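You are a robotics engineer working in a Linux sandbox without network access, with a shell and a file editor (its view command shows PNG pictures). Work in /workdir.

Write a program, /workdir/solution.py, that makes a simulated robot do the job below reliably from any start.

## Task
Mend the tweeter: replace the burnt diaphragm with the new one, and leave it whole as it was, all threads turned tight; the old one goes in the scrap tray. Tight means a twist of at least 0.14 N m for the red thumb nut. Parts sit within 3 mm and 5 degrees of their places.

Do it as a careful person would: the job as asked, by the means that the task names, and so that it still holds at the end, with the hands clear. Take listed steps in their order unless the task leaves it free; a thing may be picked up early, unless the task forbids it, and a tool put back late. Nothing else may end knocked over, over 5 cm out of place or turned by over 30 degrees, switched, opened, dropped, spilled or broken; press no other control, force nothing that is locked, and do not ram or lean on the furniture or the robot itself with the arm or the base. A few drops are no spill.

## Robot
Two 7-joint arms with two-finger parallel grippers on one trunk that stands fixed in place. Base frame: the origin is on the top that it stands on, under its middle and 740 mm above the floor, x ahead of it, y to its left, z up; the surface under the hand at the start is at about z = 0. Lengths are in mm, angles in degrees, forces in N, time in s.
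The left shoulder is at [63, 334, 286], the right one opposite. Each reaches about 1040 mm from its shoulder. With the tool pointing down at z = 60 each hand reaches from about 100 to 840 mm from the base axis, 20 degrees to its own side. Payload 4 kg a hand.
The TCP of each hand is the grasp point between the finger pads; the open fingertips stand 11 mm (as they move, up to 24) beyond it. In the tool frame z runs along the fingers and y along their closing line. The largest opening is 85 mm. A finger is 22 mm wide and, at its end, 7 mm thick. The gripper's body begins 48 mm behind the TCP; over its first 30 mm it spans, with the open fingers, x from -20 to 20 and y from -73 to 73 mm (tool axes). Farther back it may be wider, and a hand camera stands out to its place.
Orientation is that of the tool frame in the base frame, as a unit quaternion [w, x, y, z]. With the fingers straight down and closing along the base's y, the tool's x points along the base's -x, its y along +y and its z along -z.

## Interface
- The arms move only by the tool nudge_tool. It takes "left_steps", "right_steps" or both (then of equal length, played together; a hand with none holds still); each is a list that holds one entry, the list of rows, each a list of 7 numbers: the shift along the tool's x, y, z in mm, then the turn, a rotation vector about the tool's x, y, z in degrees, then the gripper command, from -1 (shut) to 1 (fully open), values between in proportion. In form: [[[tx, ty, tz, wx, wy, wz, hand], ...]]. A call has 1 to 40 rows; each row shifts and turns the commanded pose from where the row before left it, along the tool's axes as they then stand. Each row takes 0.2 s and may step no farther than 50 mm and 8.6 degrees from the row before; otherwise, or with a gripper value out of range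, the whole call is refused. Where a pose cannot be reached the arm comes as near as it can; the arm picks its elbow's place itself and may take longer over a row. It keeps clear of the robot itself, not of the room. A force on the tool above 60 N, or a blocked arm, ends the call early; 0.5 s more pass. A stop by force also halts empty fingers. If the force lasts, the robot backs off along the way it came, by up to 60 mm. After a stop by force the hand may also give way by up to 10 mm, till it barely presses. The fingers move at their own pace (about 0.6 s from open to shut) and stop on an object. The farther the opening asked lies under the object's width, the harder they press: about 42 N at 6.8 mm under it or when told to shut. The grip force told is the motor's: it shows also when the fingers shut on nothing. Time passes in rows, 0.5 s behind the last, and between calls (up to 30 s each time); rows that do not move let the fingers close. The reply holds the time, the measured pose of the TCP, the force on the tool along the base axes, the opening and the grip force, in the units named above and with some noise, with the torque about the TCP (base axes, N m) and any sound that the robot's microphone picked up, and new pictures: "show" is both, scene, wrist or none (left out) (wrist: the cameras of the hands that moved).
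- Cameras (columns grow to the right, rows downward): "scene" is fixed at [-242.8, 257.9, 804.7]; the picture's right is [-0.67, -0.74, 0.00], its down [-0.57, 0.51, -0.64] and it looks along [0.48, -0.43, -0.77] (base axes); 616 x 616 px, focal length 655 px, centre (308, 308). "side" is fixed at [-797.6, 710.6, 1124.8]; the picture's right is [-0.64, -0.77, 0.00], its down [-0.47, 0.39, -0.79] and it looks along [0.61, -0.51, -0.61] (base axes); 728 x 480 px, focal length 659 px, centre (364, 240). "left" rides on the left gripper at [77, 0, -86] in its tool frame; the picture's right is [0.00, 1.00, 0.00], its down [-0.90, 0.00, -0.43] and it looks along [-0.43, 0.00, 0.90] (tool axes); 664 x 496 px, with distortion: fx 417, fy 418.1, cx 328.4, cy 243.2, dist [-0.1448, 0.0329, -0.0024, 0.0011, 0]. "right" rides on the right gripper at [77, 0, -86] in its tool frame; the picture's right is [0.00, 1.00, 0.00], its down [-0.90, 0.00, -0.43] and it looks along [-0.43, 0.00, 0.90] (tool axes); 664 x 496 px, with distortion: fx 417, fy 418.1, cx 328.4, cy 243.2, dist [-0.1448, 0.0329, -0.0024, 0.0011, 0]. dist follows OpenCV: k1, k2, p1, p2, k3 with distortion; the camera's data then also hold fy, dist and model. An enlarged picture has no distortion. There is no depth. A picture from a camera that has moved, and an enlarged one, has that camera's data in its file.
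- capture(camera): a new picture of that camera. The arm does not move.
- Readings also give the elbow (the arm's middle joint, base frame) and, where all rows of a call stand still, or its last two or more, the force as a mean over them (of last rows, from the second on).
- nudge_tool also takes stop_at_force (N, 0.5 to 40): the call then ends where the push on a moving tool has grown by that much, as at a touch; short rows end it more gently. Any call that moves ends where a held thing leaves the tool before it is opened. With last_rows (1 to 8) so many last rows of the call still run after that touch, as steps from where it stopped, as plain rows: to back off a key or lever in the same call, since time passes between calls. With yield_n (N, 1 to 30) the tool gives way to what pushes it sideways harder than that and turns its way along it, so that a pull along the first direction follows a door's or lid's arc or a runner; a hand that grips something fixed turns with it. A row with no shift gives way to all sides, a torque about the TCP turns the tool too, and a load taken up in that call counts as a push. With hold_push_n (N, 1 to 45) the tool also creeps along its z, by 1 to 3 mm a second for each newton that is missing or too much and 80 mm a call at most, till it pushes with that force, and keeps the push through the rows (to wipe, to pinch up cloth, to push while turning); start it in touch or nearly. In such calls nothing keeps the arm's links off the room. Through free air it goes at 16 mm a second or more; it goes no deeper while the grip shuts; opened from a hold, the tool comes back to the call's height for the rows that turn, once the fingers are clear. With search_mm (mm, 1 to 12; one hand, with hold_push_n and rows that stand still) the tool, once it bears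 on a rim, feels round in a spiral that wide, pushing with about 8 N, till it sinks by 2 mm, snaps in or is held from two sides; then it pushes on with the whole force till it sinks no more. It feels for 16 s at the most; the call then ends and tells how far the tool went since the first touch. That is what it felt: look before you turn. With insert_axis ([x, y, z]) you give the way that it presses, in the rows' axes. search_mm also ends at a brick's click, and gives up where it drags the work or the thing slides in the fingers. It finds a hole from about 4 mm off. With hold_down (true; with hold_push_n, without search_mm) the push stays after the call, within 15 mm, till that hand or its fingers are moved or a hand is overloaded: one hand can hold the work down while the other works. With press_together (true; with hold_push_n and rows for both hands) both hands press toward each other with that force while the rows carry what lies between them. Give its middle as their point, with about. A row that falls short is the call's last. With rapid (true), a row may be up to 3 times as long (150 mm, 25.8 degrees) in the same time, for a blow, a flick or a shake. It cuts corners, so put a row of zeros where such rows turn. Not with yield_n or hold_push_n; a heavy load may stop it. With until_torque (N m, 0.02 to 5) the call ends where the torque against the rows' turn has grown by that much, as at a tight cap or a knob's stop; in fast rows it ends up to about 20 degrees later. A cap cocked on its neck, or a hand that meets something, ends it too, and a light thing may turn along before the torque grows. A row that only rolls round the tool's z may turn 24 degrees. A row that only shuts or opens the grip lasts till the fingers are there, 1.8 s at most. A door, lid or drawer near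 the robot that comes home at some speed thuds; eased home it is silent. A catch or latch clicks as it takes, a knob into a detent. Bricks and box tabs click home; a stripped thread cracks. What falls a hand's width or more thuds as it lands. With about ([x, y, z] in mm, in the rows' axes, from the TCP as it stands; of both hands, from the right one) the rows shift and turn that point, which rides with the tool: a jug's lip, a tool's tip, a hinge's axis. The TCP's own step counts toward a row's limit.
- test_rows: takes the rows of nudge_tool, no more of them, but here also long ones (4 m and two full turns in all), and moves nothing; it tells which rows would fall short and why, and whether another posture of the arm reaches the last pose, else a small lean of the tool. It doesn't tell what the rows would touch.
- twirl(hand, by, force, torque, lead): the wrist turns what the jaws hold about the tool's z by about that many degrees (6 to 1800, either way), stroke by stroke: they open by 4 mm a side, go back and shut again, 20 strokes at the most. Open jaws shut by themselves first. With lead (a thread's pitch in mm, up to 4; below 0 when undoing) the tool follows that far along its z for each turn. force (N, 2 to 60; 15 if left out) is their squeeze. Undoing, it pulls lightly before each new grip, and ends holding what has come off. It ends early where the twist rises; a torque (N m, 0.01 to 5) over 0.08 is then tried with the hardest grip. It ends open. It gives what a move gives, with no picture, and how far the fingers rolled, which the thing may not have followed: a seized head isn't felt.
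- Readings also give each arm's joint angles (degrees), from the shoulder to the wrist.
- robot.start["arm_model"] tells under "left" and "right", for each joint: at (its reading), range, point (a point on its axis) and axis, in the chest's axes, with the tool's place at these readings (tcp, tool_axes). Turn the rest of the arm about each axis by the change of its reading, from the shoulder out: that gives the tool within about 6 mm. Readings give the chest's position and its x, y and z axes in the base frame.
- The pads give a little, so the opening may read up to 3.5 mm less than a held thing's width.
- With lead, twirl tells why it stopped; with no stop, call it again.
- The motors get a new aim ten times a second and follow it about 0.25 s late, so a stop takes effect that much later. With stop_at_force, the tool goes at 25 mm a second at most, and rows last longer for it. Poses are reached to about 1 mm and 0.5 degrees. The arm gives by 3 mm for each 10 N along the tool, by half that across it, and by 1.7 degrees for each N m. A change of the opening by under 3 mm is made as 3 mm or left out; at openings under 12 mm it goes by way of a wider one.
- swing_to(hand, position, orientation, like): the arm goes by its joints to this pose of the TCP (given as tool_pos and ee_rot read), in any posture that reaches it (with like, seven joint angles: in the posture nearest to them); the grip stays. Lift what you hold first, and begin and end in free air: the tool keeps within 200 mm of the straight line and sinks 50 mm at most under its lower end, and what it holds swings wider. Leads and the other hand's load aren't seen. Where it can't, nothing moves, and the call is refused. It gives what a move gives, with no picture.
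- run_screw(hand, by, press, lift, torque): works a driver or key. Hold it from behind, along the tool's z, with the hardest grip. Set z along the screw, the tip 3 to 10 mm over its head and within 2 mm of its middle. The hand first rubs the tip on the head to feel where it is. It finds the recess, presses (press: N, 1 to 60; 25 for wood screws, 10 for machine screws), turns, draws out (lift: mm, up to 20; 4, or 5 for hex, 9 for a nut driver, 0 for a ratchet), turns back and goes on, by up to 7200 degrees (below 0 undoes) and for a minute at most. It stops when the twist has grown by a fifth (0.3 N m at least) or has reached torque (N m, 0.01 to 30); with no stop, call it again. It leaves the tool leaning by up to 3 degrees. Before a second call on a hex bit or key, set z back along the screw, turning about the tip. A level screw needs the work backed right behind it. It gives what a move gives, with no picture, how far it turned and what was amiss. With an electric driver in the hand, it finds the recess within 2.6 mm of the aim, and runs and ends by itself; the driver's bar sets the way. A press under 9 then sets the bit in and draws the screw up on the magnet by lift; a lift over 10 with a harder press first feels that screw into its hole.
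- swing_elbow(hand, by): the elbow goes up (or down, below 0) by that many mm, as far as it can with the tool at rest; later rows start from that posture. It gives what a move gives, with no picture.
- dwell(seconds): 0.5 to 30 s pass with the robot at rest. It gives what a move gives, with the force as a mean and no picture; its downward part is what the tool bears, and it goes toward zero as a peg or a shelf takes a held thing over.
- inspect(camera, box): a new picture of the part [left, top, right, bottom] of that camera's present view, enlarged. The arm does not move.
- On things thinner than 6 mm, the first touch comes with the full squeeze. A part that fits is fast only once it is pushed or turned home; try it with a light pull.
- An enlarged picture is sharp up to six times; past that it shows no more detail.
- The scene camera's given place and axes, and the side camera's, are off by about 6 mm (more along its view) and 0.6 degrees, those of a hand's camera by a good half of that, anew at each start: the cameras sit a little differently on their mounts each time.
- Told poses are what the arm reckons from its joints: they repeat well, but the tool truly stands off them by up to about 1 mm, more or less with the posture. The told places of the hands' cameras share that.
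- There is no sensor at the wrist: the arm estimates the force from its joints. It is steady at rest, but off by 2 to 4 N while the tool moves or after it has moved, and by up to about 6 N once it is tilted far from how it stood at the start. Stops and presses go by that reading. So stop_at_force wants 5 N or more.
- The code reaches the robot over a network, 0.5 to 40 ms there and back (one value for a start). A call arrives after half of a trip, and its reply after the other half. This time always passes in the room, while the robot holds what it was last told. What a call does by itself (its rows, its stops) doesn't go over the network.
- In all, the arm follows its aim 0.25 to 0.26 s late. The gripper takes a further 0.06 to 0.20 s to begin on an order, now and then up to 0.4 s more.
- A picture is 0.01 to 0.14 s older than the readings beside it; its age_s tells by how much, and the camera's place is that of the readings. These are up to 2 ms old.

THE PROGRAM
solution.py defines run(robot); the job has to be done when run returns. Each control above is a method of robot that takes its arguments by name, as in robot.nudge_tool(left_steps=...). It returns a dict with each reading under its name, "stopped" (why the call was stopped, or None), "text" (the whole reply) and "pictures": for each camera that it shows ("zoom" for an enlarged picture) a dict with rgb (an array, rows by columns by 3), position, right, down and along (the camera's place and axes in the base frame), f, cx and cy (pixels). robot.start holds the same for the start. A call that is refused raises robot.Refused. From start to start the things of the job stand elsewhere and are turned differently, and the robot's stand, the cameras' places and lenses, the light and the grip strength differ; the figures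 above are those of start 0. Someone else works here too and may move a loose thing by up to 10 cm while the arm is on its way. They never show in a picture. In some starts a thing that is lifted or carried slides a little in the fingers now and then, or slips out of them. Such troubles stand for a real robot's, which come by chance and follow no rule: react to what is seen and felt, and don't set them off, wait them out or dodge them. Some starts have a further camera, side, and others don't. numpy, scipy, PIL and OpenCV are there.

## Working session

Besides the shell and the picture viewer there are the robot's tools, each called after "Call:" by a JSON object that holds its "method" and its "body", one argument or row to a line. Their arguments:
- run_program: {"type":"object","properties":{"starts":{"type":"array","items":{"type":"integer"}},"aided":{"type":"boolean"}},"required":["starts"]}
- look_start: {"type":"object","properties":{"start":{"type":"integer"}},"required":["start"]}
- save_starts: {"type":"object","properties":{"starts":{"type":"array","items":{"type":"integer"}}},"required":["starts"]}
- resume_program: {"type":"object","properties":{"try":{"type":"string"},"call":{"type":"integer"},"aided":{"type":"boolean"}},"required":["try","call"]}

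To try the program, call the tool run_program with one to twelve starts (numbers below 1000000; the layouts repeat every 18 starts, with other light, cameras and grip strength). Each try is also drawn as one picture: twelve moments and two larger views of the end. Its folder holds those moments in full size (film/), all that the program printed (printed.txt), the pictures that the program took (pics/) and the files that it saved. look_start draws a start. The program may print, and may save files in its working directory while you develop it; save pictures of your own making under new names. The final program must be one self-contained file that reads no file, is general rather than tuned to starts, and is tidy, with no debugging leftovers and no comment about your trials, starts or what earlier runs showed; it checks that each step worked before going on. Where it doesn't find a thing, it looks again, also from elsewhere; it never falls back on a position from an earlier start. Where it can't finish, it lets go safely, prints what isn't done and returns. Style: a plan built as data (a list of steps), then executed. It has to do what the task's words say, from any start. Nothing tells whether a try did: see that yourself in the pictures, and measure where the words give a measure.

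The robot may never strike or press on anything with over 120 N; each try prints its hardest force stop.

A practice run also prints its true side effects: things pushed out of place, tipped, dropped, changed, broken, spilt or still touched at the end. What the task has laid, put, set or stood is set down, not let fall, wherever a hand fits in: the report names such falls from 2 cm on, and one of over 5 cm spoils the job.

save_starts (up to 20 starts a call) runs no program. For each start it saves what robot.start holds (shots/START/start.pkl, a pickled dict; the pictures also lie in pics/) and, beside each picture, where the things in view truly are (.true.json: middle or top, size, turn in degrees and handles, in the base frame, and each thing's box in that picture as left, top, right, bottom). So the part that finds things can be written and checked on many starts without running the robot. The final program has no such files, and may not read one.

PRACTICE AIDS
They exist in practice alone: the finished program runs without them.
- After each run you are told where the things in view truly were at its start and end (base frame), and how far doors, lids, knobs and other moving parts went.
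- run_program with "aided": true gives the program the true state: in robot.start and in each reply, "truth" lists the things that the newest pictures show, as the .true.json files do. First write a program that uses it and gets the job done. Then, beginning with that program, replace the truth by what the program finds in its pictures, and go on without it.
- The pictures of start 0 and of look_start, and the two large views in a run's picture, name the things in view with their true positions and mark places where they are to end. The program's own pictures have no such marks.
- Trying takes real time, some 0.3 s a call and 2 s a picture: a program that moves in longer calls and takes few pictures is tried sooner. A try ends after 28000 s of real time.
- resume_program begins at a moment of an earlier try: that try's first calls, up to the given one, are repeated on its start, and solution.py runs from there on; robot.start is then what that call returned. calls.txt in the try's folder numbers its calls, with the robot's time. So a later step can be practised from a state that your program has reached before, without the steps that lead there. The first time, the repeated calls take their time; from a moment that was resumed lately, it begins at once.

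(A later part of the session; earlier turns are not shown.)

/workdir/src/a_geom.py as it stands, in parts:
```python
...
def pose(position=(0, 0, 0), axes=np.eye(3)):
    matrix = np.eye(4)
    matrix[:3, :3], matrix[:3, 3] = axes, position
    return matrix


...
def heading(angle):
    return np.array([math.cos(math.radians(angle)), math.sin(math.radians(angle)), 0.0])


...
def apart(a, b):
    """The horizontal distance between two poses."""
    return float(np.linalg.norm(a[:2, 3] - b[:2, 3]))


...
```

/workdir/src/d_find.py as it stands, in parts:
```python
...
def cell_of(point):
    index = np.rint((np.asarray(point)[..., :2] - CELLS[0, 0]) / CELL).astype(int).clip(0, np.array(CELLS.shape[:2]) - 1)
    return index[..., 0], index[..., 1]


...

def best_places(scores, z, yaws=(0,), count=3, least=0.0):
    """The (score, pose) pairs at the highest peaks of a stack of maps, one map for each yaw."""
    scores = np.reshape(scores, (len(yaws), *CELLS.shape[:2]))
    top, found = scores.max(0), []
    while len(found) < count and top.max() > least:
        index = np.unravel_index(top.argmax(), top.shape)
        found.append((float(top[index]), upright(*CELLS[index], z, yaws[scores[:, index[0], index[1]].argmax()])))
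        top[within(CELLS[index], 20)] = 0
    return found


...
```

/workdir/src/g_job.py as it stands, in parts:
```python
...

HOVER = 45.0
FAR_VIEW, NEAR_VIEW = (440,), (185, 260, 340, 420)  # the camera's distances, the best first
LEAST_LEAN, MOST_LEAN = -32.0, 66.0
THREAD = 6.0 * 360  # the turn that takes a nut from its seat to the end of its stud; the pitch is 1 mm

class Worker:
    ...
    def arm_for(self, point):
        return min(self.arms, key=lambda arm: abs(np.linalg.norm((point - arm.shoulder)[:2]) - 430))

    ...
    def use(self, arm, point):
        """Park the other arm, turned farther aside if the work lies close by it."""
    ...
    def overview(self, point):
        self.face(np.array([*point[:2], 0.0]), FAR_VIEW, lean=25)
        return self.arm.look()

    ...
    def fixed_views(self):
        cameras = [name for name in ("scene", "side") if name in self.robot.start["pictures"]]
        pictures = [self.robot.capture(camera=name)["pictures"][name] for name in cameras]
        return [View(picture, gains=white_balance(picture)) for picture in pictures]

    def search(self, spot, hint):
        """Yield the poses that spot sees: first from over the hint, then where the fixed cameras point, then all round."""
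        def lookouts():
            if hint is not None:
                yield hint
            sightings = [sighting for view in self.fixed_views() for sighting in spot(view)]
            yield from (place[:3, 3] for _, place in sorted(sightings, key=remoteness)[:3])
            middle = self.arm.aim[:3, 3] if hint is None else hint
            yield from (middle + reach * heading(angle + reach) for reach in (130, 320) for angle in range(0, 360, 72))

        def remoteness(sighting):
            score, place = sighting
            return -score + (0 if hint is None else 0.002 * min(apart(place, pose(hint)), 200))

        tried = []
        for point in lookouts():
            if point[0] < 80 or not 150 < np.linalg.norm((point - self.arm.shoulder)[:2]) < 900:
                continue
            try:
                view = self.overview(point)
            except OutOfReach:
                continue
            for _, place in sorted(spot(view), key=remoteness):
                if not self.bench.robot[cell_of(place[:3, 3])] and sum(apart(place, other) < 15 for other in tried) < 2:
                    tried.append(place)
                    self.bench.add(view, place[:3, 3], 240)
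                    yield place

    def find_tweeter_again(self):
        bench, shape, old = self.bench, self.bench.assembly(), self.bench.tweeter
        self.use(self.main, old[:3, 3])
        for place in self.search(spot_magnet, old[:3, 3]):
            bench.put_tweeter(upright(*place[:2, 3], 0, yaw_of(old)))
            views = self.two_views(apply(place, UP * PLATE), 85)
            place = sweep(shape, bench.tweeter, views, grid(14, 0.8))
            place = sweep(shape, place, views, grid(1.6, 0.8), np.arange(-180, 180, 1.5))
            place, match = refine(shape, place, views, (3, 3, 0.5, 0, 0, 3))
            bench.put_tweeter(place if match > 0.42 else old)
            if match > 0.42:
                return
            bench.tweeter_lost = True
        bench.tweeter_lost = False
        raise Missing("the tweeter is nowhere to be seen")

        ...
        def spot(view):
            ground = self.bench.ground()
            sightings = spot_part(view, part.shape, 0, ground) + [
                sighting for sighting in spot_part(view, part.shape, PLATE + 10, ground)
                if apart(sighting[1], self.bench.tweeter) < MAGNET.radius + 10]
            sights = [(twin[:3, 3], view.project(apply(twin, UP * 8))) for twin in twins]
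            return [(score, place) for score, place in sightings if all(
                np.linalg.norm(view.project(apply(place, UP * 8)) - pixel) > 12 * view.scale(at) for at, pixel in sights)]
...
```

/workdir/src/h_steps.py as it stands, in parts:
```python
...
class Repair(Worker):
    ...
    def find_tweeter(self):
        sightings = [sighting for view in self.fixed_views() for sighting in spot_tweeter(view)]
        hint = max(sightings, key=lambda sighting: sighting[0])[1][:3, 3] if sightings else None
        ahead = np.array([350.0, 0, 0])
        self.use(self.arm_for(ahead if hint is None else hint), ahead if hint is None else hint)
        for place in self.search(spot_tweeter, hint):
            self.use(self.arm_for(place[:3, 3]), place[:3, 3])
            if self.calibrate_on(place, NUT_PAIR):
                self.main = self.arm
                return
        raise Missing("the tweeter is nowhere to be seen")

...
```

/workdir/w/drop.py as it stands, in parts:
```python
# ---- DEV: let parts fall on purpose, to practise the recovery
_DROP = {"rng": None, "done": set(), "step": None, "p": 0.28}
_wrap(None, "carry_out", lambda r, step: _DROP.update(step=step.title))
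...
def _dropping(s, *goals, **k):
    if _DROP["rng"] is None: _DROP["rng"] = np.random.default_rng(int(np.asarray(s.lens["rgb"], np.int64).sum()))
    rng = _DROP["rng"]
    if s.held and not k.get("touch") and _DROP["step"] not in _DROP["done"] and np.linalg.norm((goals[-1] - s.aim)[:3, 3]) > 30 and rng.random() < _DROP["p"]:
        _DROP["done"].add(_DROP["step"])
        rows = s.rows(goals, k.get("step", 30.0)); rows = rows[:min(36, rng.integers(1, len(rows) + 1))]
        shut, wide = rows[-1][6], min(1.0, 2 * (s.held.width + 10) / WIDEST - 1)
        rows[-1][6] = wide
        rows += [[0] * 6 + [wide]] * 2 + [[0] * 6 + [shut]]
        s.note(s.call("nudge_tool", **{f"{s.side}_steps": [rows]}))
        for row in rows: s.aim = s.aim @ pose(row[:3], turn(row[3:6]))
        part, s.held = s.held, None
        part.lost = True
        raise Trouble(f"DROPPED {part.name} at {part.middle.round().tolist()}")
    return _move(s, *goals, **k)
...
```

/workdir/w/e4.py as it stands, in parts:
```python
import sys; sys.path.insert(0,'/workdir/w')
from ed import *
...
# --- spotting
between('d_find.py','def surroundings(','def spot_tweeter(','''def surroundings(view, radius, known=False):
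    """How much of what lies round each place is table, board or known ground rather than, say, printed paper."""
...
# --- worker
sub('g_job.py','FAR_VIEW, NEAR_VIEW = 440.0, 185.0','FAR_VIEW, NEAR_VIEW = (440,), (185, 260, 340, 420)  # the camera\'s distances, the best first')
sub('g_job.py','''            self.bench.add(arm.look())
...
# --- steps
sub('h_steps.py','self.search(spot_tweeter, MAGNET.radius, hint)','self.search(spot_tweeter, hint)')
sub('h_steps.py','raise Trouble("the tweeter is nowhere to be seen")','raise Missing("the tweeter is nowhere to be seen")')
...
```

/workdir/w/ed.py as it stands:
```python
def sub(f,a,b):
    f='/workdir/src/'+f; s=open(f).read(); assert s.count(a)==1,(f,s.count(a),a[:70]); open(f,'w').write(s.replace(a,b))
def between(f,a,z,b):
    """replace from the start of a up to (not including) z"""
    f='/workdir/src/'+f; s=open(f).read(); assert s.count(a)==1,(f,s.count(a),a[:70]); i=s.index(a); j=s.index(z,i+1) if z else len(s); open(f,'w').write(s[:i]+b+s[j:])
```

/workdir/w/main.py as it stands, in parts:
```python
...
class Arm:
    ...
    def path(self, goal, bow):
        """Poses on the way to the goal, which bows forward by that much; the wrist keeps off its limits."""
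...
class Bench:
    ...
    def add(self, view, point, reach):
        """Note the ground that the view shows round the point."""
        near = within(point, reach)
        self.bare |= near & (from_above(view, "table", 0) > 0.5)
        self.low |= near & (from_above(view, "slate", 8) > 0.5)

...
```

```bash
cd /workdir; cat > w/e5.py <<'E'
import sys; sys.path.insert(0,'/workdir/w')
from ed import *
between('g_job.py','    def search(self','    def find_tweeter_again(','''    def search(self, spot, hint):
        """Yield the poses that spot sees: first from over the hint, then where the fixed cameras point, then all round."""
        bench, tried = self.bench, []
        centre = AHEAD if bench.tweeter is None else bench.tweeter[:3, 3]
        middle = centre if hint is None else hint

        def at_hand(point):
            return point[0] > 60 and np.linalg.norm((point - centre)[:2]) < WORK_AREA and not bench.robot[cell_of(point)]

        def likeliest(views):
            sightings = [sighting for view in views for sighting in spot(view) if at_hand(sighting[1][:3, 3])]
            sightings.sort(key=lambda sighting: 0.002 * min(apart(sighting[1], pose(middle)), 200) - sighting[0])
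            return [place for _, place in sightings[:4]]

        def lookouts():
            if hint is not None:
                yield hint
            yield from (place[:3, 3] for place in likeliest(self.fixed_views()))
            yield from (middle + reach * heading(angle + reach) for reach in (130, 300) for angle in range(0, 360, 72))

        for point in filter(at_hand, lookouts()):
            try:
                view = self.overview(point)
            except OutOfReach:
                continue
            for place in likeliest([view]):
                if sum(apart(place, other) < 15 for other in tried) < 2:
                    tried.append(place)
                    bench.add(view, place[:3, 3], 240)
                    yield place

''')
sub('g_job.py','HOVER = 45.0\n','HOVER = 45.0\nAHEAD = np.array([350.0, 0.0, 0.0])\nWORK_AREA = 430.0  # searches keep this near the tweeter, away from the furniture round the table\n')
sub('d_find.py','count=3, least','count=5, least')
sub('h_steps.py','''        ahead = np.array([350.0, 0, 0])
        self.use(self.arm_for(ahead if hint is None else hint), ahead if hint is None else hint)''','''        self.use(self.arm_for(AHEAD if hint is None else hint), AHEAD if hint is None else hint)''')
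E
python3 w/e5.py; sed -i 's/"p": 0.28/"p": 0.13/; s/\[:3, 3\]) > 30 and/[:3, 3]) > 9 and/' w/drop.py; grep -n "> 9 and\|0.13" w/drop.py | cut -c1-80; w/build w/drop.py
```

```text
4:_DROP = {"rng": None, "done": set(), "step": None, "p": 0.13}
10:    if s.held and not k.get("touch") and _DROP["step"] not in _DROP["done"] a
1764 solution.py
```

Call:
{"method": "run_program", "body": {
  "starts": [112,113,114,115,116,117,118,119,120,121,122,123],
  "aided": true
}}

```text
start 112: the program ran to its end; ended at 950 s after 514 calls; force stops 0; side effects: none; picture: runs/014_start112/film.png
truly, at the start (base frame, mm): tweeter magnet middle [212.0, -113.0, 43.0], turned -36.0 degrees; new diaphragm middle [309.0, -389.0, 18.0], turned -112.0 degrees; tweeter cover middle [212.0, -113.0, 75.0], turned -36.0 degrees; red thumb nut middle [252.0, -142.0, 85.0], turned -36.0 degrees; red thumb nut middle [173.0, -84.0, 85.0], turned -36.0 degrees; scrap tray top [267.0, 125.0, 4.0], turned -104.0 degrees; spares board middle [277.0, -360.0, 4.0], turned -70.0 degrees; tweeter leaflet middle [523.0, -132.0, 133.0], turned -90.0 degrees; scrap tray middle [267.0, 125.0, 15.0], turned -104.0 degrees; teal t-shirt middle [381.0, -582.0, 48.0], its own corners (two of the hem, then the upper outer ends) [[373.0, -488.0, 7.0], [400.0, -592.0, 6.0], [252.0, -501.0, 16.0], [440.0, -513.0, 5.0]], the middle of its top edge [349.0, -692.0, 9.0], 12% lying open
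truly, at the end (base frame, mm): tweeter magnet middle [212.0, -113.0, 43.0], turned -37.0 degrees; new diaphragm middle [212.0, -113.0, 60.0], turned -82.0 degrees; tweeter cover middle [212.0, -113.0, 75.0], turned -37.0 degrees; red thumb nut middle [251.0, -142.0, 85.0], turned 172.0 degrees; red thumb nut middle [173.0, -83.0, 85.0], turned 175.0 degrees; burnt diaphragm middle [271.0, 126.0, 14.0], turned -46.0 degrees; scrap tray top [267.0, 125.0, 4.0], turned -104.0 degrees; scrap tray middle [267.0, 125.0, 15.0], turned -104.0 degrees; tweeter leaflet middle [523.0, -132.0, 133.0], turned -90.0 degrees; teal t-shirt middle [381.0, -582.0, 48.0], its own corners (two of the hem, then the upper outer ends) [[373.0, -488.0, 7.0], [400.0, -592.0, 6.0], [252.0, -501.0, 16.0], [440.0, -513.0, 5.0]], the middle of its top edge [349.0, -692.0, 9.0], 12% lying open
56     found [308.0, -389.0, 16.0] tilt 0 
377   DROPPED new diaphragm at [285.0, -244.0, 34.0]
385     found [282.0, -243.0, 8.0] tilt 0 
438   DROPPED clamp ring at [233.0, 0.0, 15.0]
446     found [230.0, -1.0, 5.0] tilt 0 
589     found [157.0, -218.0, 6.0] tilt 0 
950 The tweeter is mended.
sim 950 wall 1987 cpu 92 calls 514

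start 113: the program ran to its end; ended at 800 s after 431 calls; force stops 0; side effects: none; picture: runs/014_start113/film.png
truly, at the start (base frame, mm): tweeter magnet middle [457.0, -64.0, 43.0], turned -73.0 degrees; new diaphragm middle [660.0, -24.0, 15.0], turned 118.0 degrees; tweeter cover middle [457.0, -64.0, 75.0], turned -73.0 degrees; red thumb nut middle [472.0, -111.0, 85.0], turned -73.0 degrees; red thumb nut middle [442.0, -17.0, 85.0], turned -73.0 degrees; scrap tray top [167.0, -122.0, 4.0], turned -29.0 degrees; tweeter leaflet middle [367.0, 190.0, 133.0], turned -7.0 degrees; spares board middle [654.0, -109.0, 4.0], turned 9.0 degrees
truly, at the end (base frame, mm): tweeter magnet middle [457.0, -64.0, 43.0], turned -72.0 degrees; new diaphragm middle [457.0, -64.0, 59.0], turned -162.0 degrees; tweeter cover middle [458.0, -65.0, 75.0], turned -72.0 degrees; red thumb nut middle [472.0, -111.0, 85.0], turned 4.0 degrees; red thumb nut middle [442.0, -18.0, 85.0], turned 121.0 degrees; burnt diaphragm middle [169.0, -122.0, 14.0], turned -106.0 degrees; scrap tray top [167.0, -121.0, 4.0], turned -29.0 degrees; cable reeler supply drum middle [220.0, 630.0, 290.0], turned to 0.0 degrees (shut 0.0, open 360.0); tweeter leaflet middle [367.0, 190.0, 133.0], turned -7.0 degrees; cable reeler crank middle [656.0, 630.0, 302.0], turned to 0.0 degrees (shut 0.0, open 360.0); scrap tray middle [167.0, -121.0, 15.0], turned -29.0 degrees; spares board middle [654.0, -109.0, 4.0], turned 9.0 degrees
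truly, parts that move: cable reeler supply drum turns from 0 (shut) to 360 (open) degrees: 0 at the start, 0 to 0 on the way, 0 at the end; cable reeler crank turns from 0 (shut) to 360 (open) degrees: 0 at the start, 0 to 0 on the way, 0 at the end
52     found [660.0, -26.0, 13.0] tilt 14 
276   DROPPED second nut at [473.0, -113.0, 108.0]
283     found [472.0, -113.0, 90.0] tilt 0 seated
381     found [170.0, -123.0, 12.0] tilt 0 
800 The tweeter is mended.
sim 800 wall 1745 cpu 64 calls 431

start 114: the program ran to its end; ended at 1151 s after 572 calls; force stops 0; side effects: none; picture: runs/014_start114/film.png
truly, at the start (base frame, mm): tweeter magnet middle [190.0, -61.0, 43.0], turned -71.0 degrees; new diaphragm middle [297.0, -334.0, 18.0], turned -59.0 degrees; tweeter cover middle [190.0, -61.0, 75.0], turned -71.0 degrees; red thumb nut middle [206.0, -107.0, 85.0], turned -71.0 degrees; red thumb nut middle [174.0, -14.0, 85.0], turned -71.0 degrees; scrap tray top [183.0, 170.0, 4.0], turned -78.0 degrees; tweeter leaflet middle [533.0, -18.0, 133.0], turned -80.0 degrees; spares board middle [277.0, -270.0, 4.0], turned -52.0 degrees; scrap tray middle [183.0, 170.0, 15.0], turned -78.0 degrees
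truly, at the end (base frame, mm): tweeter magnet middle [190.0, -61.0, 43.0], turned -71.0 degrees; new diaphragm middle [190.0, -61.0, 60.0], turned -58.0 degrees; clamp ring middle [188.0, -60.0, 71.0], turned -70.0 degrees; tweeter cover middle [2.0, -114.0, 19.0], turned -54.0 degrees; red thumb nut middle [275.0, -116.0, 7.0], turned -138.0 degrees; red thumb nut middle [167.0, -161.0, 7.0], turned -4.0 degrees; burnt diaphragm middle [189.0, 159.0, 14.0], turned -52.0 degrees; scrap tray top [183.0, 170.0, 4.0], turned -78.0 degrees; tweeter leaflet middle [540.0, -56.0, 133.0], turned -79.0 degrees; scrap tray middle [183.0, 170.0, 15.0], turned -78.0 degrees; blue shorts middle [103.0, -593.0, 90.0], its own corners (two of the hem, then the upper outer ends) [[123.0, -549.0, 67.0], [-26.0, -567.0, 25.0], [-7.0, -662.0, 33.0], [136.0, -669.0, 24.0]], the middle of its top edge [35.0, -605.0, 40.0], 18% lying open; beige shorts middle [101.0, -583.0, 30.0], its own corners (two of the hem, then the upper outer ends) [[109.0, -538.0, 5.0], [-22.0, -548.0, 5.0], [-20.0, -652.0, 9.0], [129.0, -677.0, 6.0]], the middle of its top edge [23.0, -604.0, 5.0], 18% lying open; teal t-shirt middle [381.0, -582.0, 48.0], its own corners (two of the hem, then the upper outer ends) [[373.0, -488.0, 7.0], [400.0, -592.0, 6.0], [252.0, -501.0, 16.0], [440.0, -513.0, 5.0]], the middle of its top edge [349.0, -692.0, 9.0], 12% lying open
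52     found [297.0, -333.0, 16.0] tilt 0 
269   the second nut slipped out of the fingers
276     found [206.0, -106.0, 91.0] tilt 0 seated
325   DROPPED cover at [316.0, -30.0, 110.0]
333     found [317.0, -28.0, 19.0] tilt 0 
395     found [189.0, 159.0, 12.0] tilt 0 
462   DROPPED clamp ring at [251.0, 56.0, 16.0]
470     found [251.0, 57.0, 6.0] tilt 0 
529   DROPPED cover at [162.0, -68.0, 147.0]
851   the cover is nowhere to be seen
1142   the cover is nowhere to be seen
1151 Not done: put the cover back; screw the first nut tight; screw the second nut tight; see that the burnt diaphragm is still in the tray; draw the hand back.
sim 1151 wall 2440 cpu 432 calls 572

start 115: the program ran to its end; ended at 1307 s after 691 calls; force stops 0; side effects: none; picture: runs/014_start115/film.png
truly, at the start (base frame, mm): tweeter magnet middle [173.0, -149.0, 43.0], turned -80.0 degrees; new diaphragm middle [189.0, -396.0, 14.0], turned -16.0 degrees; tweeter cover middle [173.0, -149.0, 75.0], turned -80.0 degrees; red thumb nut middle [182.0, -197.0, 85.0], turned -80.0 degrees; red thumb nut middle [165.0, -100.0, 85.0], turned -80.0 degrees; scrap tray top [264.0, 143.0, 4.0], turned -101.0 degrees; tweeter leaflet middle [557.0, -77.0, 133.0], turned -102.0 degrees; teal t-shirt middle [380.0, -582.0, 48.0], its own corners (two of the hem, then the upper outer ends) [[372.0, -488.0, 7.0], [400.0, -592.0, 6.0], [251.0, -501.0, 16.0], [440.0, -513.0, 5.0]], the middle of its top edge [348.0, -692.0, 9.0], 12% lying open; spares board middle [264.0, -332.0, 4.0], turned -94.0 degrees
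truly, at the end (base frame, mm): tweeter magnet middle [173.0, -149.0, 43.0], turned -80.0 degrees; new diaphragm middle [173.0, -149.0, 60.0], turned 32.0 degrees; clamp ring middle [173.0, -149.0, 68.0], turned -90.0 degrees; tweeter cover middle [-19.0, -216.0, 19.0], turned -5.0 degrees; red thumb nut middle [232.0, -62.0, 7.0], turned -11.0 degrees; red thumb nut middle [260.0, -205.0, 7.0], turned -143.0 degrees; burnt diaphragm middle [266.0, 143.0, 14.0], turned -42.0 degrees; scrap tray top [264.0, 143.0, 4.0], turned -101.0 degrees; scrap tray middle [264.0, 143.0, 15.0], turned -101.0 degrees; blue shorts middle [103.0, -593.0, 90.0], its own corners (two of the hem, then the upper outer ends) [[123.0, -549.0, 67.0], [-26.0, -567.0, 25.0], [-7.0, -662.0, 33.0], [136.0, -669.0, 24.0]], the middle of its top edge [35.0, -605.0, 40.0], 18% lying open; beige shorts middle [100.0, -584.0, 30.0], its own corners (two of the hem, then the upper outer ends) [[109.0, -538.0, 5.0], [-23.0, -548.0, 5.0], [-20.0, -652.0, 9.0], [129.0, -677.0, 6.0]], the middle of its top edge [23.0, -604.0, 5.0], 18% lying open; teal t-shirt middle [380.0, -582.0, 48.0], its own corners (two of the hem, then the upper outer ends) [[372.0, -488.0, 7.0], [400.0, -592.0, 6.0], [251.0, -501.0, 16.0], [440.0, -513.0, 5.0]], the middle of its top edge [348.0, -692.0, 9.0], 12% lying open
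89     found [189.0, -396.0, 13.0] tilt 13 
234   DROPPED first nut at [164.0, -100.0, 103.0]
242     found [164.0, -100.0, 91.0] tilt 0 seated
398     found [231.0, -62.0, 6.0] tilt 6 
545   DROPPED cover at [134.0, -155.0, 147.0]
924   the cover is nowhere to be seen
1305   the cover is nowhere to be seen
1307 Not done: put the cover back; screw the first nut tight; screw the second nut tight; see that the burnt diaphragm is still in the tray; draw the hand back.
sim 1307 wall 2633 cpu 482 calls 691

start 116: the program ran to its end; ended at 631 s after 334 calls; force stops 0; side effects: none; picture: runs/014_start116/film.png
truly, at the start (base frame, mm): tweeter magnet middle [170.0, -95.0, 43.0], turned -112.0 degrees; new diaphragm middle [316.0, -264.0, 14.0], turned -95.0 degrees; tweeter cover middle [170.0, -95.0, 75.0], turned -112.0 degrees; red thumb nut middle [152.0, -141.0, 85.0], turned -112.0 degrees; red thumb nut middle [188.0, -50.0, 85.0], turned -112.0 degrees; scrap tray top [230.0, 129.0, 4.0], turned -77.0 degrees; tweeter leaflet middle [522.0, -27.0, 133.0], turned -85.0 degrees; teal t-shirt middle [381.0, -582.0, 48.0], its own corners (two of the hem, then the upper outer ends) [[373.0, -488.0, 7.0], [400.0, -592.0, 6.0], [252.0, -501.0, 16.0], [440.0, -513.0, 5.0]], the middle of its top edge [349.0, -692.0, 9.0], 12% lying open; spares board middle [252.0, -347.0, 4.0], turned -77.0 degrees; scrap tray middle [230.0, 129.0, 15.0], turned -77.0 degrees
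truly, at the end (base frame, mm): tweeter magnet middle [170.0, -95.0, 43.0], turned -112.0 degrees; new diaphragm middle [169.0, -95.0, 60.0], turned 107.0 degrees; clamp ring middle [169.0, -95.0, 68.0], turned -150.0 degrees; tweeter cover middle [306.0, -125.0, 19.0], turned 166.0 degrees; red thumb nut middle [283.0, -143.0, 7.0], turned -20.0 degrees; red thumb nut middle [213.0, -189.0, 7.0], turned -33.0 degrees; burnt diaphragm middle [231.0, 129.0, 14.0], turned -41.0 degrees; scrap tray top [230.0, 129.0, 4.0], turned -77.0 degrees; tweeter leaflet middle [522.0, -27.0, 133.0], turned -85.0 degrees; spares board middle [252.0, -347.0, 4.0], turned -77.0 degrees; scrap tray middle [230.0, 129.0, 15.0], turned -77.0 degrees; blue shorts middle [103.0, -593.0, 90.0], its own corners (two of the hem, then the upper outer ends) [[123.0, -549.0, 67.0], [-26.0, -567.0, 25.0], [-7.0, -662.0, 33.0], [136.0, -669.0, 24.0]], the middle of its top edge [35.0, -605.0, 40.0], 18% lying open; beige shorts middle [101.0, -583.0, 30.0], its own corners (two of the hem, then the upper outer ends) [[109.0, -538.0, 5.0], [-22.0, -548.0, 5.0], [-20.0, -652.0, 9.0], [129.0, -677.0, 6.0]], the middle of its top edge [23.0, -604.0, 5.0], 18% lying open; teal t-shirt middle [381.0, -582.0, 48.0], its own corners (two of the hem, then the upper outer ends) [[373.0, -488.0, 7.0], [400.0, -592.0, 6.0], [252.0, -501.0, 16.0], [440.0, -513.0, 5.0]], the middle of its top edge [349.0, -692.0, 9.0], 12% lying open
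53     found [315.0, -264.0, 13.0] tilt 11 
294   DROPPED cover at [169.0, -96.0, 136.0]
302     found [169.0, -95.0, 74.0] tilt 0 seated
356     found [303.0, -28.0, 18.0] tilt 0 
387   DROPPED clamp ring at [185.0, -111.0, 105.0]
395     found [170.0, -98.0, 69.0] tilt 7 
472   DROPPED new diaphragm at [169.0, -97.0, 106.0]
480     found [169.0, -96.0, 57.0] tilt 0 seated
580   DROPPED cover at [252.0, -40.0, 104.0]
608     found [306.0, -125.0, 19.0] tilt 180 
608   the cover lies with its knob out of reach
626   the cover lies with its knob out of reach
627   the cover lies with its knob out of reach
629   the cover lies with its knob out of reach
630   the cover lies with its knob out of reach
631 Not done: put the cover back; screw the first nut tight; screw the second nut tight; see that the burnt diaphragm is still in the tray; draw the hand back.
sim 631 wall 1409 cpu 165 calls 334

start 117: the program ran to its end; ended at 954 s after 538 calls; force stops 0; side effects: none; picture: runs/014_start117/film.png
truly, at the start (base frame, mm): tweeter magnet middle [197.0, -17.0, 43.0], turned -97.0 degrees; new diaphragm middle [239.0, -302.0, 18.0], turned 110.0 degrees; tweeter cover middle [197.0, -17.0, 75.0], turned -97.0 degrees; red thumb nut middle [191.0, -65.0, 85.0], turned -97.0 degrees; red thumb nut middle [203.0, 32.0, 85.0], turned -97.0 degrees; scrap tray top [202.0, 163.0, 4.0], turned -105.0 degrees; tweeter leaflet middle [536.0, 32.0, 133.0], turned -102.0 degrees; scrap tray middle [202.0, 163.0, 15.0], turned -105.0 degrees; spares board middle [283.0, -274.0, 4.0], turned -79.0 degrees
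truly, at the end (base frame, mm): tweeter magnet middle [196.0, -16.0, 43.0], turned -97.0 degrees; tweeter cover middle [196.0, -17.0, 75.0], turned -97.0 degrees; red thumb nut middle [303.0, 10.0, 11.0], turned 176.0 degrees; red thumb nut middle [202.0, 33.0, 85.0], turned 44.0 degrees; burnt diaphragm middle [204.0, 161.0, 14.0], turned -147.0 degrees; scrap tray top [202.0, 162.0, 4.0], turned -105.0 degrees; scrap tray middle [202.0, 162.0, 15.0], turned -105.0 degrees; tweeter leaflet middle [536.0, 32.0, 133.0], turned -102.0 degrees; spares board middle [283.0, -274.0, 4.0], turned -79.0 degrees; blue shorts middle [103.0, -593.0, 90.0], its own corners (two of the hem, then the upper outer ends) [[123.0, -549.0, 67.0], [-26.0, -567.0, 25.0], [-7.0, -662.0, 33.0], [136.0, -669.0, 24.0]], the middle of its top edge [35.0, -605.0, 40.0], 18% lying open; beige shorts middle [100.0, -584.0, 30.0], its own corners (two of the hem, then the upper outer ends) [[109.0, -538.0, 5.0], [-23.0, -548.0, 5.0], [-20.0, -652.0, 9.0], [129.0, -677.0, 6.0]], the middle of its top edge [23.0, -604.0, 5.0], 18% lying open; teal t-shirt middle [380.0, -582.0, 48.0], its own corners (two of the hem, then the upper outer ends) [[372.0, -488.0, 7.0], [400.0, -592.0, 6.0], [251.0, -501.0, 16.0], [440.0, -513.0, 5.0]], the middle of its top edge [348.0, -692.0, 9.0], 12% lying open
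52     found [239.0, -302.0, 17.0] tilt 0 
167   DROPPED first nut at [268.0, -28.0, 91.0]
175     found [254.0, -15.0, 63.0] tilt 0 
300   DROPPED second nut at [190.0, -65.0, 147.0]
307     found [171.0, -38.0, 85.0] tilt 179 
346     found [302.0, 10.0, 10.0] tilt 90 
375     found [340.0, 107.0, 18.0] tilt 0 
420   DROPPED burnt diaphragm at [194.0, -17.0, 66.0]
429     found [195.0, -16.0, 59.0] tilt 0 seated
549     land 5.77
559     land 5.56
564   DROPPED clamp ring at [198.0, 9.0, 114.0]
572     found [200.0, 22.0, 67.0] tilt 16 
613     land 6.41
623     land 2.97
842   the fingers met something on their way to the second nut
851     found [302.0, 10.0, 11.0] tilt 90 
864   the fingers met something on their way to the second nut
873     found [302.0, 10.0, 11.0] tilt 90 
886   the fingers met something on their way to the second nut
894     found [303.0, 10.0, 12.0] tilt 90 
907   the fingers met something on their way to the second nut
916     found [303.0, 11.0, 12.0] tilt 90 
929   the fingers met something on their way to the second nut
939     found [303.0, 10.0, 11.0] tilt 90 
952   the fingers met something on their way to the second nut
954 Not done: screw the second nut tight; see that the burnt diaphragm is still in the tray; draw the hand back.
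sim 954 wall 1997 cpu 154 calls 538

start 118: the program ran to its end; ended at 891 s after 462 calls; force stops 0; side effects: none; picture: runs/014_start118/film.png
truly, at the start (base frame, mm): tweeter magnet middle [213.0, -110.0, 43.0], turned -67.0 degrees; new diaphragm middle [328.0, -268.0, 15.0], turned 0.0 degrees; tweeter cover middle [213.0, -110.0, 75.0], turned -67.0 degrees; red thumb nut middle [232.0, -155.0, 85.0], turned -67.0 degrees; red thumb nut middle [195.0, -64.0, 85.0], turned -67.0 degrees; scrap tray top [277.0, 136.0, 4.0], turned -88.0 degrees; tweeter leaflet middle [560.0, -73.0, 133.0], turned -104.0 degrees; spares board middle [255.0, -307.0, 4.0], turned -79.0 degrees; scrap tray middle [277.0, 136.0, 15.0], turned -88.0 degrees; teal t-shirt middle [381.0, -582.0, 48.0], its own corners (two of the hem, then the upper outer ends) [[373.0, -488.0, 7.0], [400.0, -592.0, 6.0], [252.0, -501.0, 16.0], [440.0, -513.0, 5.0]], the middle of its top edge [349.0, -692.0, 9.0], 12% lying open
truly, at the end (base frame, mm): tweeter magnet middle [213.0, -109.0, 43.0], turned -68.0 degrees; new diaphragm middle [213.0, -109.0, 59.0], turned -68.0 degrees; tweeter cover middle [214.0, -109.0, 75.0], turned -68.0 degrees; red thumb nut middle [232.0, -154.0, 85.0], turned 148.0 degrees; red thumb nut middle [195.0, -64.0, 85.0], turned 111.0 degrees; burnt diaphragm middle [278.0, 139.0, 14.0], turned -41.0 degrees; scrap tray top [277.0, 136.0, 4.0], turned -88.0 degrees; scrap tray middle [277.0, 136.0, 15.0], turned -88.0 degrees; blue shorts middle [103.0, -593.0, 90.0], its own corners (two of the hem, then the upper outer ends) [[123.0, -549.0, 67.0], [-26.0, -567.0, 25.0], [-7.0, -662.0, 33.0], [136.0, -669.0, 24.0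]], the middle of its top edge [35.0, -605.0, 40.0], 18% lying open; spares board middle [255.0, -307.0, 4.0], turned -79.0 degrees; beige shorts middle [101.0, -583.0, 30.0], its own corners (two of the hem, then the upper outer ends) [[109.0, -538.0, 5.0], [-22.0, -548.0, 5.0], [-20.0, -652.0, 9.0], [129.0, -677.0, 6.0]], the middle of its top edge [23.0, -604.0, 5.0], 18% lying open; teal t-shirt middle [381.0, -582.0, 48.0], its own corners (two of the hem, then the upper outer ends) [[373.0, -488.0, 7.0], [400.0, -592.0, 6.0], [252.0, -501.0, 16.0], [440.0, -513.0, 5.0]], the middle of its top edge [349.0, -692.0, 9.0], 12% lying open; tweeter leaflet middle [560.0, -73.0, 133.0], turned -104.0 degrees
56     found [326.0, -268.0, 13.0] tilt 15 
366   DROPPED new diaphragm at [213.0, -108.0, 105.0]
374     found [212.0, -110.0, 58.0] tilt 0 seated
444   DROPPED clamp ring at [343.0, -146.0, 31.0]
454     found [342.0, -143.0, 6.0] tilt 0 
547   DROPPED first nut at [212.0, -6.0, 48.0]
556     found [212.0, -8.0, 6.0] tilt 0 
891 The tweeter is mended.
sim 891 wall 1899 cpu 96 calls 462

start 119: the program ran to its end; ended at 887 s after 455 calls; force stops 0; side effects: none; picture: runs/014_start119/film.png
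truly, at the start (base frame, mm): tweeter magnet middle [429.0, -95.0, 43.0], turned -59.0 degrees; new diaphragm middle [598.0, -71.0, 16.0], turned 10.0 degrees; tweeter cover middle [429.0, -95.0, 75.0], turned -59.0 degrees; red thumb nut middle [455.0, -137.0, 85.0], turned -59.0 degrees; red thumb nut middle [404.0, -53.0, 85.0], turned -59.0 degrees; scrap tray top [232.0, -83.0, 4.0], turned -2.0 degrees; tweeter leaflet middle [451.0, 162.0, 133.0], turned -18.0 degrees; spares board middle [653.0, -143.0, 4.0], turned -21.0 degrees; scrap tray middle [232.0, -83.0, 15.0], turned -2.0 degrees
truly, at the end (base frame, mm): tweeter magnet middle [429.0, -96.0, 43.0], turned -59.0 degrees; new diaphragm middle [428.0, -96.0, 60.0], turned 106.0 degrees; tweeter cover middle [429.0, -96.0, 75.0], turned -59.0 degrees; red thumb nut middle [454.0, -138.0, 85.0], turned -11.0 degrees; red thumb nut middle [403.0, -54.0, 85.0], turned 136.0 degrees; burnt diaphragm middle [231.0, -83.0, 14.0], turned -3.0 degrees; scrap tray top [232.0, -83.0, 4.0], turned -2.0 degrees; cable reeler supply drum middle [220.0, 630.0, 290.0], turned to 0.0 degrees (shut 0.0, open 360.0); scrap tray middle [232.0, -83.0, 15.0], turned -2.0 degrees; tweeter leaflet middle [451.0, 162.0, 133.0], turned -18.0 degrees; spares board middle [653.0, -143.0, 4.0], turned -21.0 degrees
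truly, parts that move: cable reeler supply drum turns from 0 (shut) to 360 (open) degrees: 0 at the start, 0 to 0 on the way, 0 at the end
50     found [597.0, -72.0, 15.0] tilt 17 
270   DROPPED second nut at [454.0, -138.0, 126.0]
278     found [454.0, -138.0, 90.0] tilt 0 seated
360   DROPPED burnt diaphragm at [429.0, -96.0, 69.0]
370     found [428.0, -96.0, 64.0] tilt 177 
412     found [428.0, -96.0, 57.0] tilt 0 seated
887 The tweeter is mended.
sim 887 wall 1898 cpu 96 calls 455

start 120: the program ran to its end; ended at 897 s after 478 calls; force stops 0; side effects: none; picture: runs/014_start120/film.png
truly, at the start (base frame, mm): tweeter magnet middle [234.0, -159.0, 43.0], turned -104.0 degrees; new diaphragm middle [237.0, -382.0, 18.0], turned -11.0 degrees; tweeter cover middle [234.0, -159.0, 75.0], turned -104.0 degrees; red thumb nut middle [223.0, -207.0, 85.0], turned -104.0 degrees; red thumb nut middle [246.0, -111.0, 85.0], turned -104.0 degrees; scrap tray top [277.0, 154.0, 4.0], turned -68.0 degrees; tweeter leaflet middle [507.0, -36.0, 133.0], turned -83.0 degrees; teal t-shirt middle [380.0, -582.0, 48.0], its own corners (two of the hem, then the upper outer ends) [[372.0, -488.0, 7.0], [400.0, -592.0, 6.0], [251.0, -501.0, 16.0], [440.0, -513.0, 5.0]], the middle of its top edge [348.0, -692.0, 9.0], 12% lying open; scrap tray middle [277.0, 154.0, 15.0], turned -68.0 degrees; spares board middle [262.0, -340.0, 4.0], turned -93.0 degrees; blue shorts middle [103.0, -593.0, 90.0], its own corners (two of the hem, then the upper outer ends) [[123.0, -549.0, 67.0], [-26.0, -567.0, 25.0], [-7.0, -662.0, 33.0], [136.0, -669.0, 24.0]], the middle of its top edge [35.0, -605.0, 40.0], 18% lying open; cable reeler supply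 drum middle [980.0, 130.0, 290.0], turned to 0.0 degrees (shut 0.0, open 360.0)
truly, at the end (base frame, mm): tweeter magnet middle [235.0, -160.0, 43.0], turned -104.0 degrees; new diaphragm middle [235.0, -159.0, 59.0], turned -39.0 degrees; tweeter cover middle [234.0, -160.0, 75.0], turned -104.0 degrees; red thumb nut middle [223.0, -207.0, 85.0], turned 106.0 degrees; red thumb nut middle [246.0, -112.0, 85.0], turned -147.0 degrees; burnt diaphragm middle [279.0, 156.0, 14.0], turned -38.0 degrees; scrap tray top [277.0, 154.0, 4.0], turned -68.0 degrees; blue shorts middle [103.0, -593.0, 90.0], its own corners (two of the hem, then the upper outer ends) [[123.0, -549.0, 67.0], [-26.0, -567.0, 25.0], [-7.0, -662.0, 33.0], [136.0, -669.0, 24.0]], the middle of its top edge [35.0, -605.0, 40.0], 18% lying open; tweeter leaflet middle [513.0, -32.0, 133.0], turned -82.0 degrees; spares board middle [262.0, -340.0, 4.0], turned -93.0 degrees; scrap tray middle [277.0, 154.0, 15.0], turned -68.0 degrees; beige shorts middle [100.0, -584.0, 30.0], its own corners (two of the hem, then the upper outer ends) [[109.0, -538.0, 5.0], [-23.0, -548.0, 5.0], [-20.0, -652.0, 9.0], [129.0, -677.0, 6.0]], the middle of its top edge [23.0, -604.0, 5.0], 18% lying open; teal t-shirt middle [380.0, -582.0, 48.0], its own corners (two of the hem, then the upper outer ends) [[372.0, -488.0, 7.0], [400.0, -592.0, 6.0], [251.0, -501.0, 16.0], [440.0, -513.0, 5.0]], the middle of its top edge [348.0, -692.0, 9.0], 12% lying open
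truly, parts that move: cable reeler supply drum turns from 0 (shut) to 360 (open) degrees: 0 at the start, 0 to 0 on the way, 0 at the end
55     found [238.0, -384.0, 17.0] tilt 0 
171   DROPPED first nut at [247.0, -112.0, 108.0]
195     found [412.0, -147.0, 10.0] tilt 90 
444     land 3.46
448   DROPPED clamp ring at [247.0, -113.0, 115.0]
456     found [247.0, -101.0, 59.0] tilt 27 
573     found [363.0, -152.0, 6.0] tilt 0 
897 The tweeter is mended.
sim 897 wall 1896 cpu 82 calls 478

start 121: the program ran to its end; ended at 893 s after 490 calls; force stops 0; side effects: none; picture: runs/014_start121/film.png
truly, at the start (base frame, mm): tweeter magnet middle [479.0, -47.0, 43.0], turned 31.0 degrees; new diaphragm middle [716.0, -148.0, 18.0], turned 58.0 degrees; tweeter cover middle [479.0, -47.0, 75.0], turned 31.0 degrees; red thumb nut middle [521.0, -22.0, 85.0], turned 31.0 degrees; red thumb nut middle [437.0, -72.0, 85.0], turned 31.0 degrees; scrap tray top [188.0, -107.0, 4.0], turned 3.0 degrees; tweeter leaflet middle [411.0, 202.0, 133.0], turned 16.0 degrees; spares board middle [670.0, -95.0, 4.0], turned 0.0 degrees; scrap tray middle [188.0, -107.0, 15.0], turned 3.0 degrees
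truly, at the end (base frame, mm): tweeter magnet middle [479.0, -46.0, 43.0], turned 30.0 degrees; new diaphragm middle [480.0, -47.0, 60.0], turned 72.0 degrees; tweeter cover middle [480.0, -47.0, 75.0], turned 29.0 degrees; red thumb nut middle [522.0, -22.0, 85.0], turned -144.0 degrees; red thumb nut middle [437.0, -71.0, 85.0], turned -154.0 degrees; burnt diaphragm middle [188.0, -106.0, 14.0], turned 66.0 degrees; scrap tray top [188.0, -107.0, 4.0], turned 3.0 degrees; cable reeler supply drum middle [220.0, 630.0, 290.0], turned to 0.0 degrees (shut 0.0, open 360.0); tweeter leaflet middle [411.0, 202.0, 133.0], turned 16.0 degrees; cable reeler crank middle [656.0, 630.0, 302.0], turned to 0.0 degrees (shut 0.0, open 360.0); scrap tray middle [188.0, -107.0, 15.0], turned 3.0 degrees; spares board middle [670.0, -95.0, 4.0], turned 0.0 degrees
truly, parts that move: cable reeler supply drum turns from 0 (shut) to 360 (open) degrees: 0 at the start, 0 to 0 on the way, 0 at the end; cable reeler crank turns from 0 (shut) to 360 (open) degrees: 0 at the start, 0 to 0 on the way, 0 at the end
52     found [716.0, -148.0, 16.0] tilt 0 
384   DROPPED clamp ring at [421.0, -160.0, 15.0]
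392     found [420.0, -159.0, 6.0] tilt 0 
421     land 5.57
431     land 3.45
441     land 3.24
471   DROPPED cover at [517.0, -188.0, 60.0]
478     found [516.0, -190.0, 18.0] tilt 0 
503   the cover slipped out of the fingers
512     found [516.0, -189.0, 18.0] tilt 0 
893 The tweeter is mended.
sim 893 wall 2101 cpu 89 calls 490

start 122: the program ran to its end; ended at 887 s after 481 calls; force stops 0; side effects: none; picture: runs/014_start122/film.png
truly, at the start (base frame, mm): tweeter magnet middle [177.0, -23.0, 43.0], turned -97.0 degrees; new diaphragm middle [286.0, -308.0, 18.0], turned 113.0 degrees; tweeter cover middle [177.0, -23.0, 75.0], turned -97.0 degrees; red thumb nut middle [171.0, -72.0, 85.0], turned -97.0 degrees; red thumb nut middle [183.0, 25.0, 85.0], turned -97.0 degrees; scrap tray top [251.0, 144.0, 4.0], turned -92.0 degrees; tweeter leaflet middle [520.0, -73.0, 133.0], turned -80.0 degrees; scrap tray middle [251.0, 144.0, 15.0], turned -92.0 degrees; spares board middle [280.0, -358.0, 4.0], turned -85.0 degrees
truly, at the end (base frame, mm): tweeter magnet middle [178.0, -23.0, 43.0], turned -98.0 degrees; new diaphragm middle [177.0, -23.0, 59.0], turned 87.0 degrees; tweeter cover middle [178.0, -24.0, 75.0], turned -98.0 degrees; red thumb nut middle [171.0, -72.0, 85.0], turned -109.0 degrees; red thumb nut middle [184.0, 25.0, 85.0], turned 82.0 degrees; burnt diaphragm middle [253.0, 142.0, 14.0], turned -44.0 degrees; scrap tray top [251.0, 144.0, 4.0], turned -92.0 degrees; scrap tray middle [251.0, 144.0, 15.0], turned -92.0 degrees; blue shorts middle [103.0, -593.0, 90.0], its own corners (two of the hem, then the upper outer ends) [[123.0, -549.0, 67.0], [-26.0, -567.0, 25.0], [-7.0, -662.0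, 33.0], [136.0, -669.0, 24.0]], the middle of its top edge [35.0, -605.0, 40.0], 18% lying open; beige shorts middle [101.0, -583.0, 30.0], its own corners (two of the hem, then the upper outer ends) [[109.0, -538.0, 5.0], [-22.0, -548.0, 5.0], [-20.0, -652.0, 9.0], [129.0, -677.0, 6.0]], the middle of its top edge [23.0, -604.0, 5.0], 18% lying open; teal t-shirt middle [381.0, -582.0, 48.0], its own corners (two of the hem, then the upper outer ends) [[373.0, -488.0, 7.0], [400.0, -592.0, 6.0], [252.0, -501.0, 16.0], [440.0, -513.0, 5.0]], the middle of its top edge [349.0, -692.0, 9.0], 12% lying open
56     found [287.0, -308.0, 16.0] tilt 0 
306     found [295.0, -145.0, 18.0] tilt 0 
370   DROPPED new diaphragm at [287.0, -308.0, 26.0]
378     found [286.0, -309.0, 17.0] tilt 0 
707   DROPPED second nut at [173.0, -71.0, 134.0]
715     found [172.0, -73.0, 91.0] tilt 0 seated
887 The tweeter is mended.
sim 887 wall 1976 cpu 80 calls 481

start 123: the program ran to its end; ended at 860 s after 459 calls; force stops 0; side effects: none; picture: runs/014_start123/film.png
truly, at the start (base frame, mm): tweeter magnet middle [418.0, -40.0, 43.0], turned 37.0 degrees; new diaphragm middle [614.0, -19.0, 15.0], turned -167.0 degrees; tweeter cover middle [418.0, -40.0, 75.0], turned 37.0 degrees; red thumb nut middle [458.0, -11.0, 85.0], turned 37.0 degrees; red thumb nut middle [379.0, -70.0, 85.0], turned 37.0 degrees; scrap tray top [187.0, -113.0, 4.0], turned -25.0 degrees; tweeter leaflet middle [404.0, 166.0, 133.0], turned 0.0 degrees; scrap tray middle [187.0, -113.0, 15.0], turned -25.0 degrees
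truly, at the end (base frame, mm): tweeter magnet middle [419.0, -40.0, 43.0], turned 37.0 degrees; new diaphragm middle [419.0, -40.0, 60.0], turned -158.0 degrees; tweeter cover middle [419.0, -41.0, 75.0], turned 36.0 degrees; red thumb nut middle [458.0, -11.0, 85.0], turned -138.0 degrees; red thumb nut middle [380.0, -70.0, 85.0], turned -113.0 degrees; burnt diaphragm middle [193.0, -101.0, 14.0], turned 68.0 degrees; scrap tray top [186.0, -113.0, 4.0], turned -25.0 degrees; cable reeler supply drum middle [220.0, 630.0, 290.0], turned to 0.0 degrees (shut 0.0, open 360.0); tweeter leaflet middle [404.0, 166.0, 133.0], turned 0.0 degrees; scrap tray middle [186.0, -113.0, 15.0], turned -25.0 degrees
truly, parts that move: cable reeler supply drum turns from 0 (shut) to 360 (open) degrees: 0 at the start, 0 to 0 on the way, 0 at the end
50     found [616.0, -20.0, 13.0] tilt 13 
330   DROPPED burnt diaphragm at [296.0, -73.0, 65.0]
338     found [300.0, -73.0, 15.0] tilt 19 
388   DROPPED new diaphragm at [617.0, -20.0, 23.0]
395     found [616.0, -21.0, 13.0] tilt 14 
477   DROPPED cover at [382.0, -172.0, 68.0]
485     found [380.0, -175.0, 18.0] tilt 0 
860 The tweeter is mended.
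sim 860 wall 1996 cpu 91 calls 459
```

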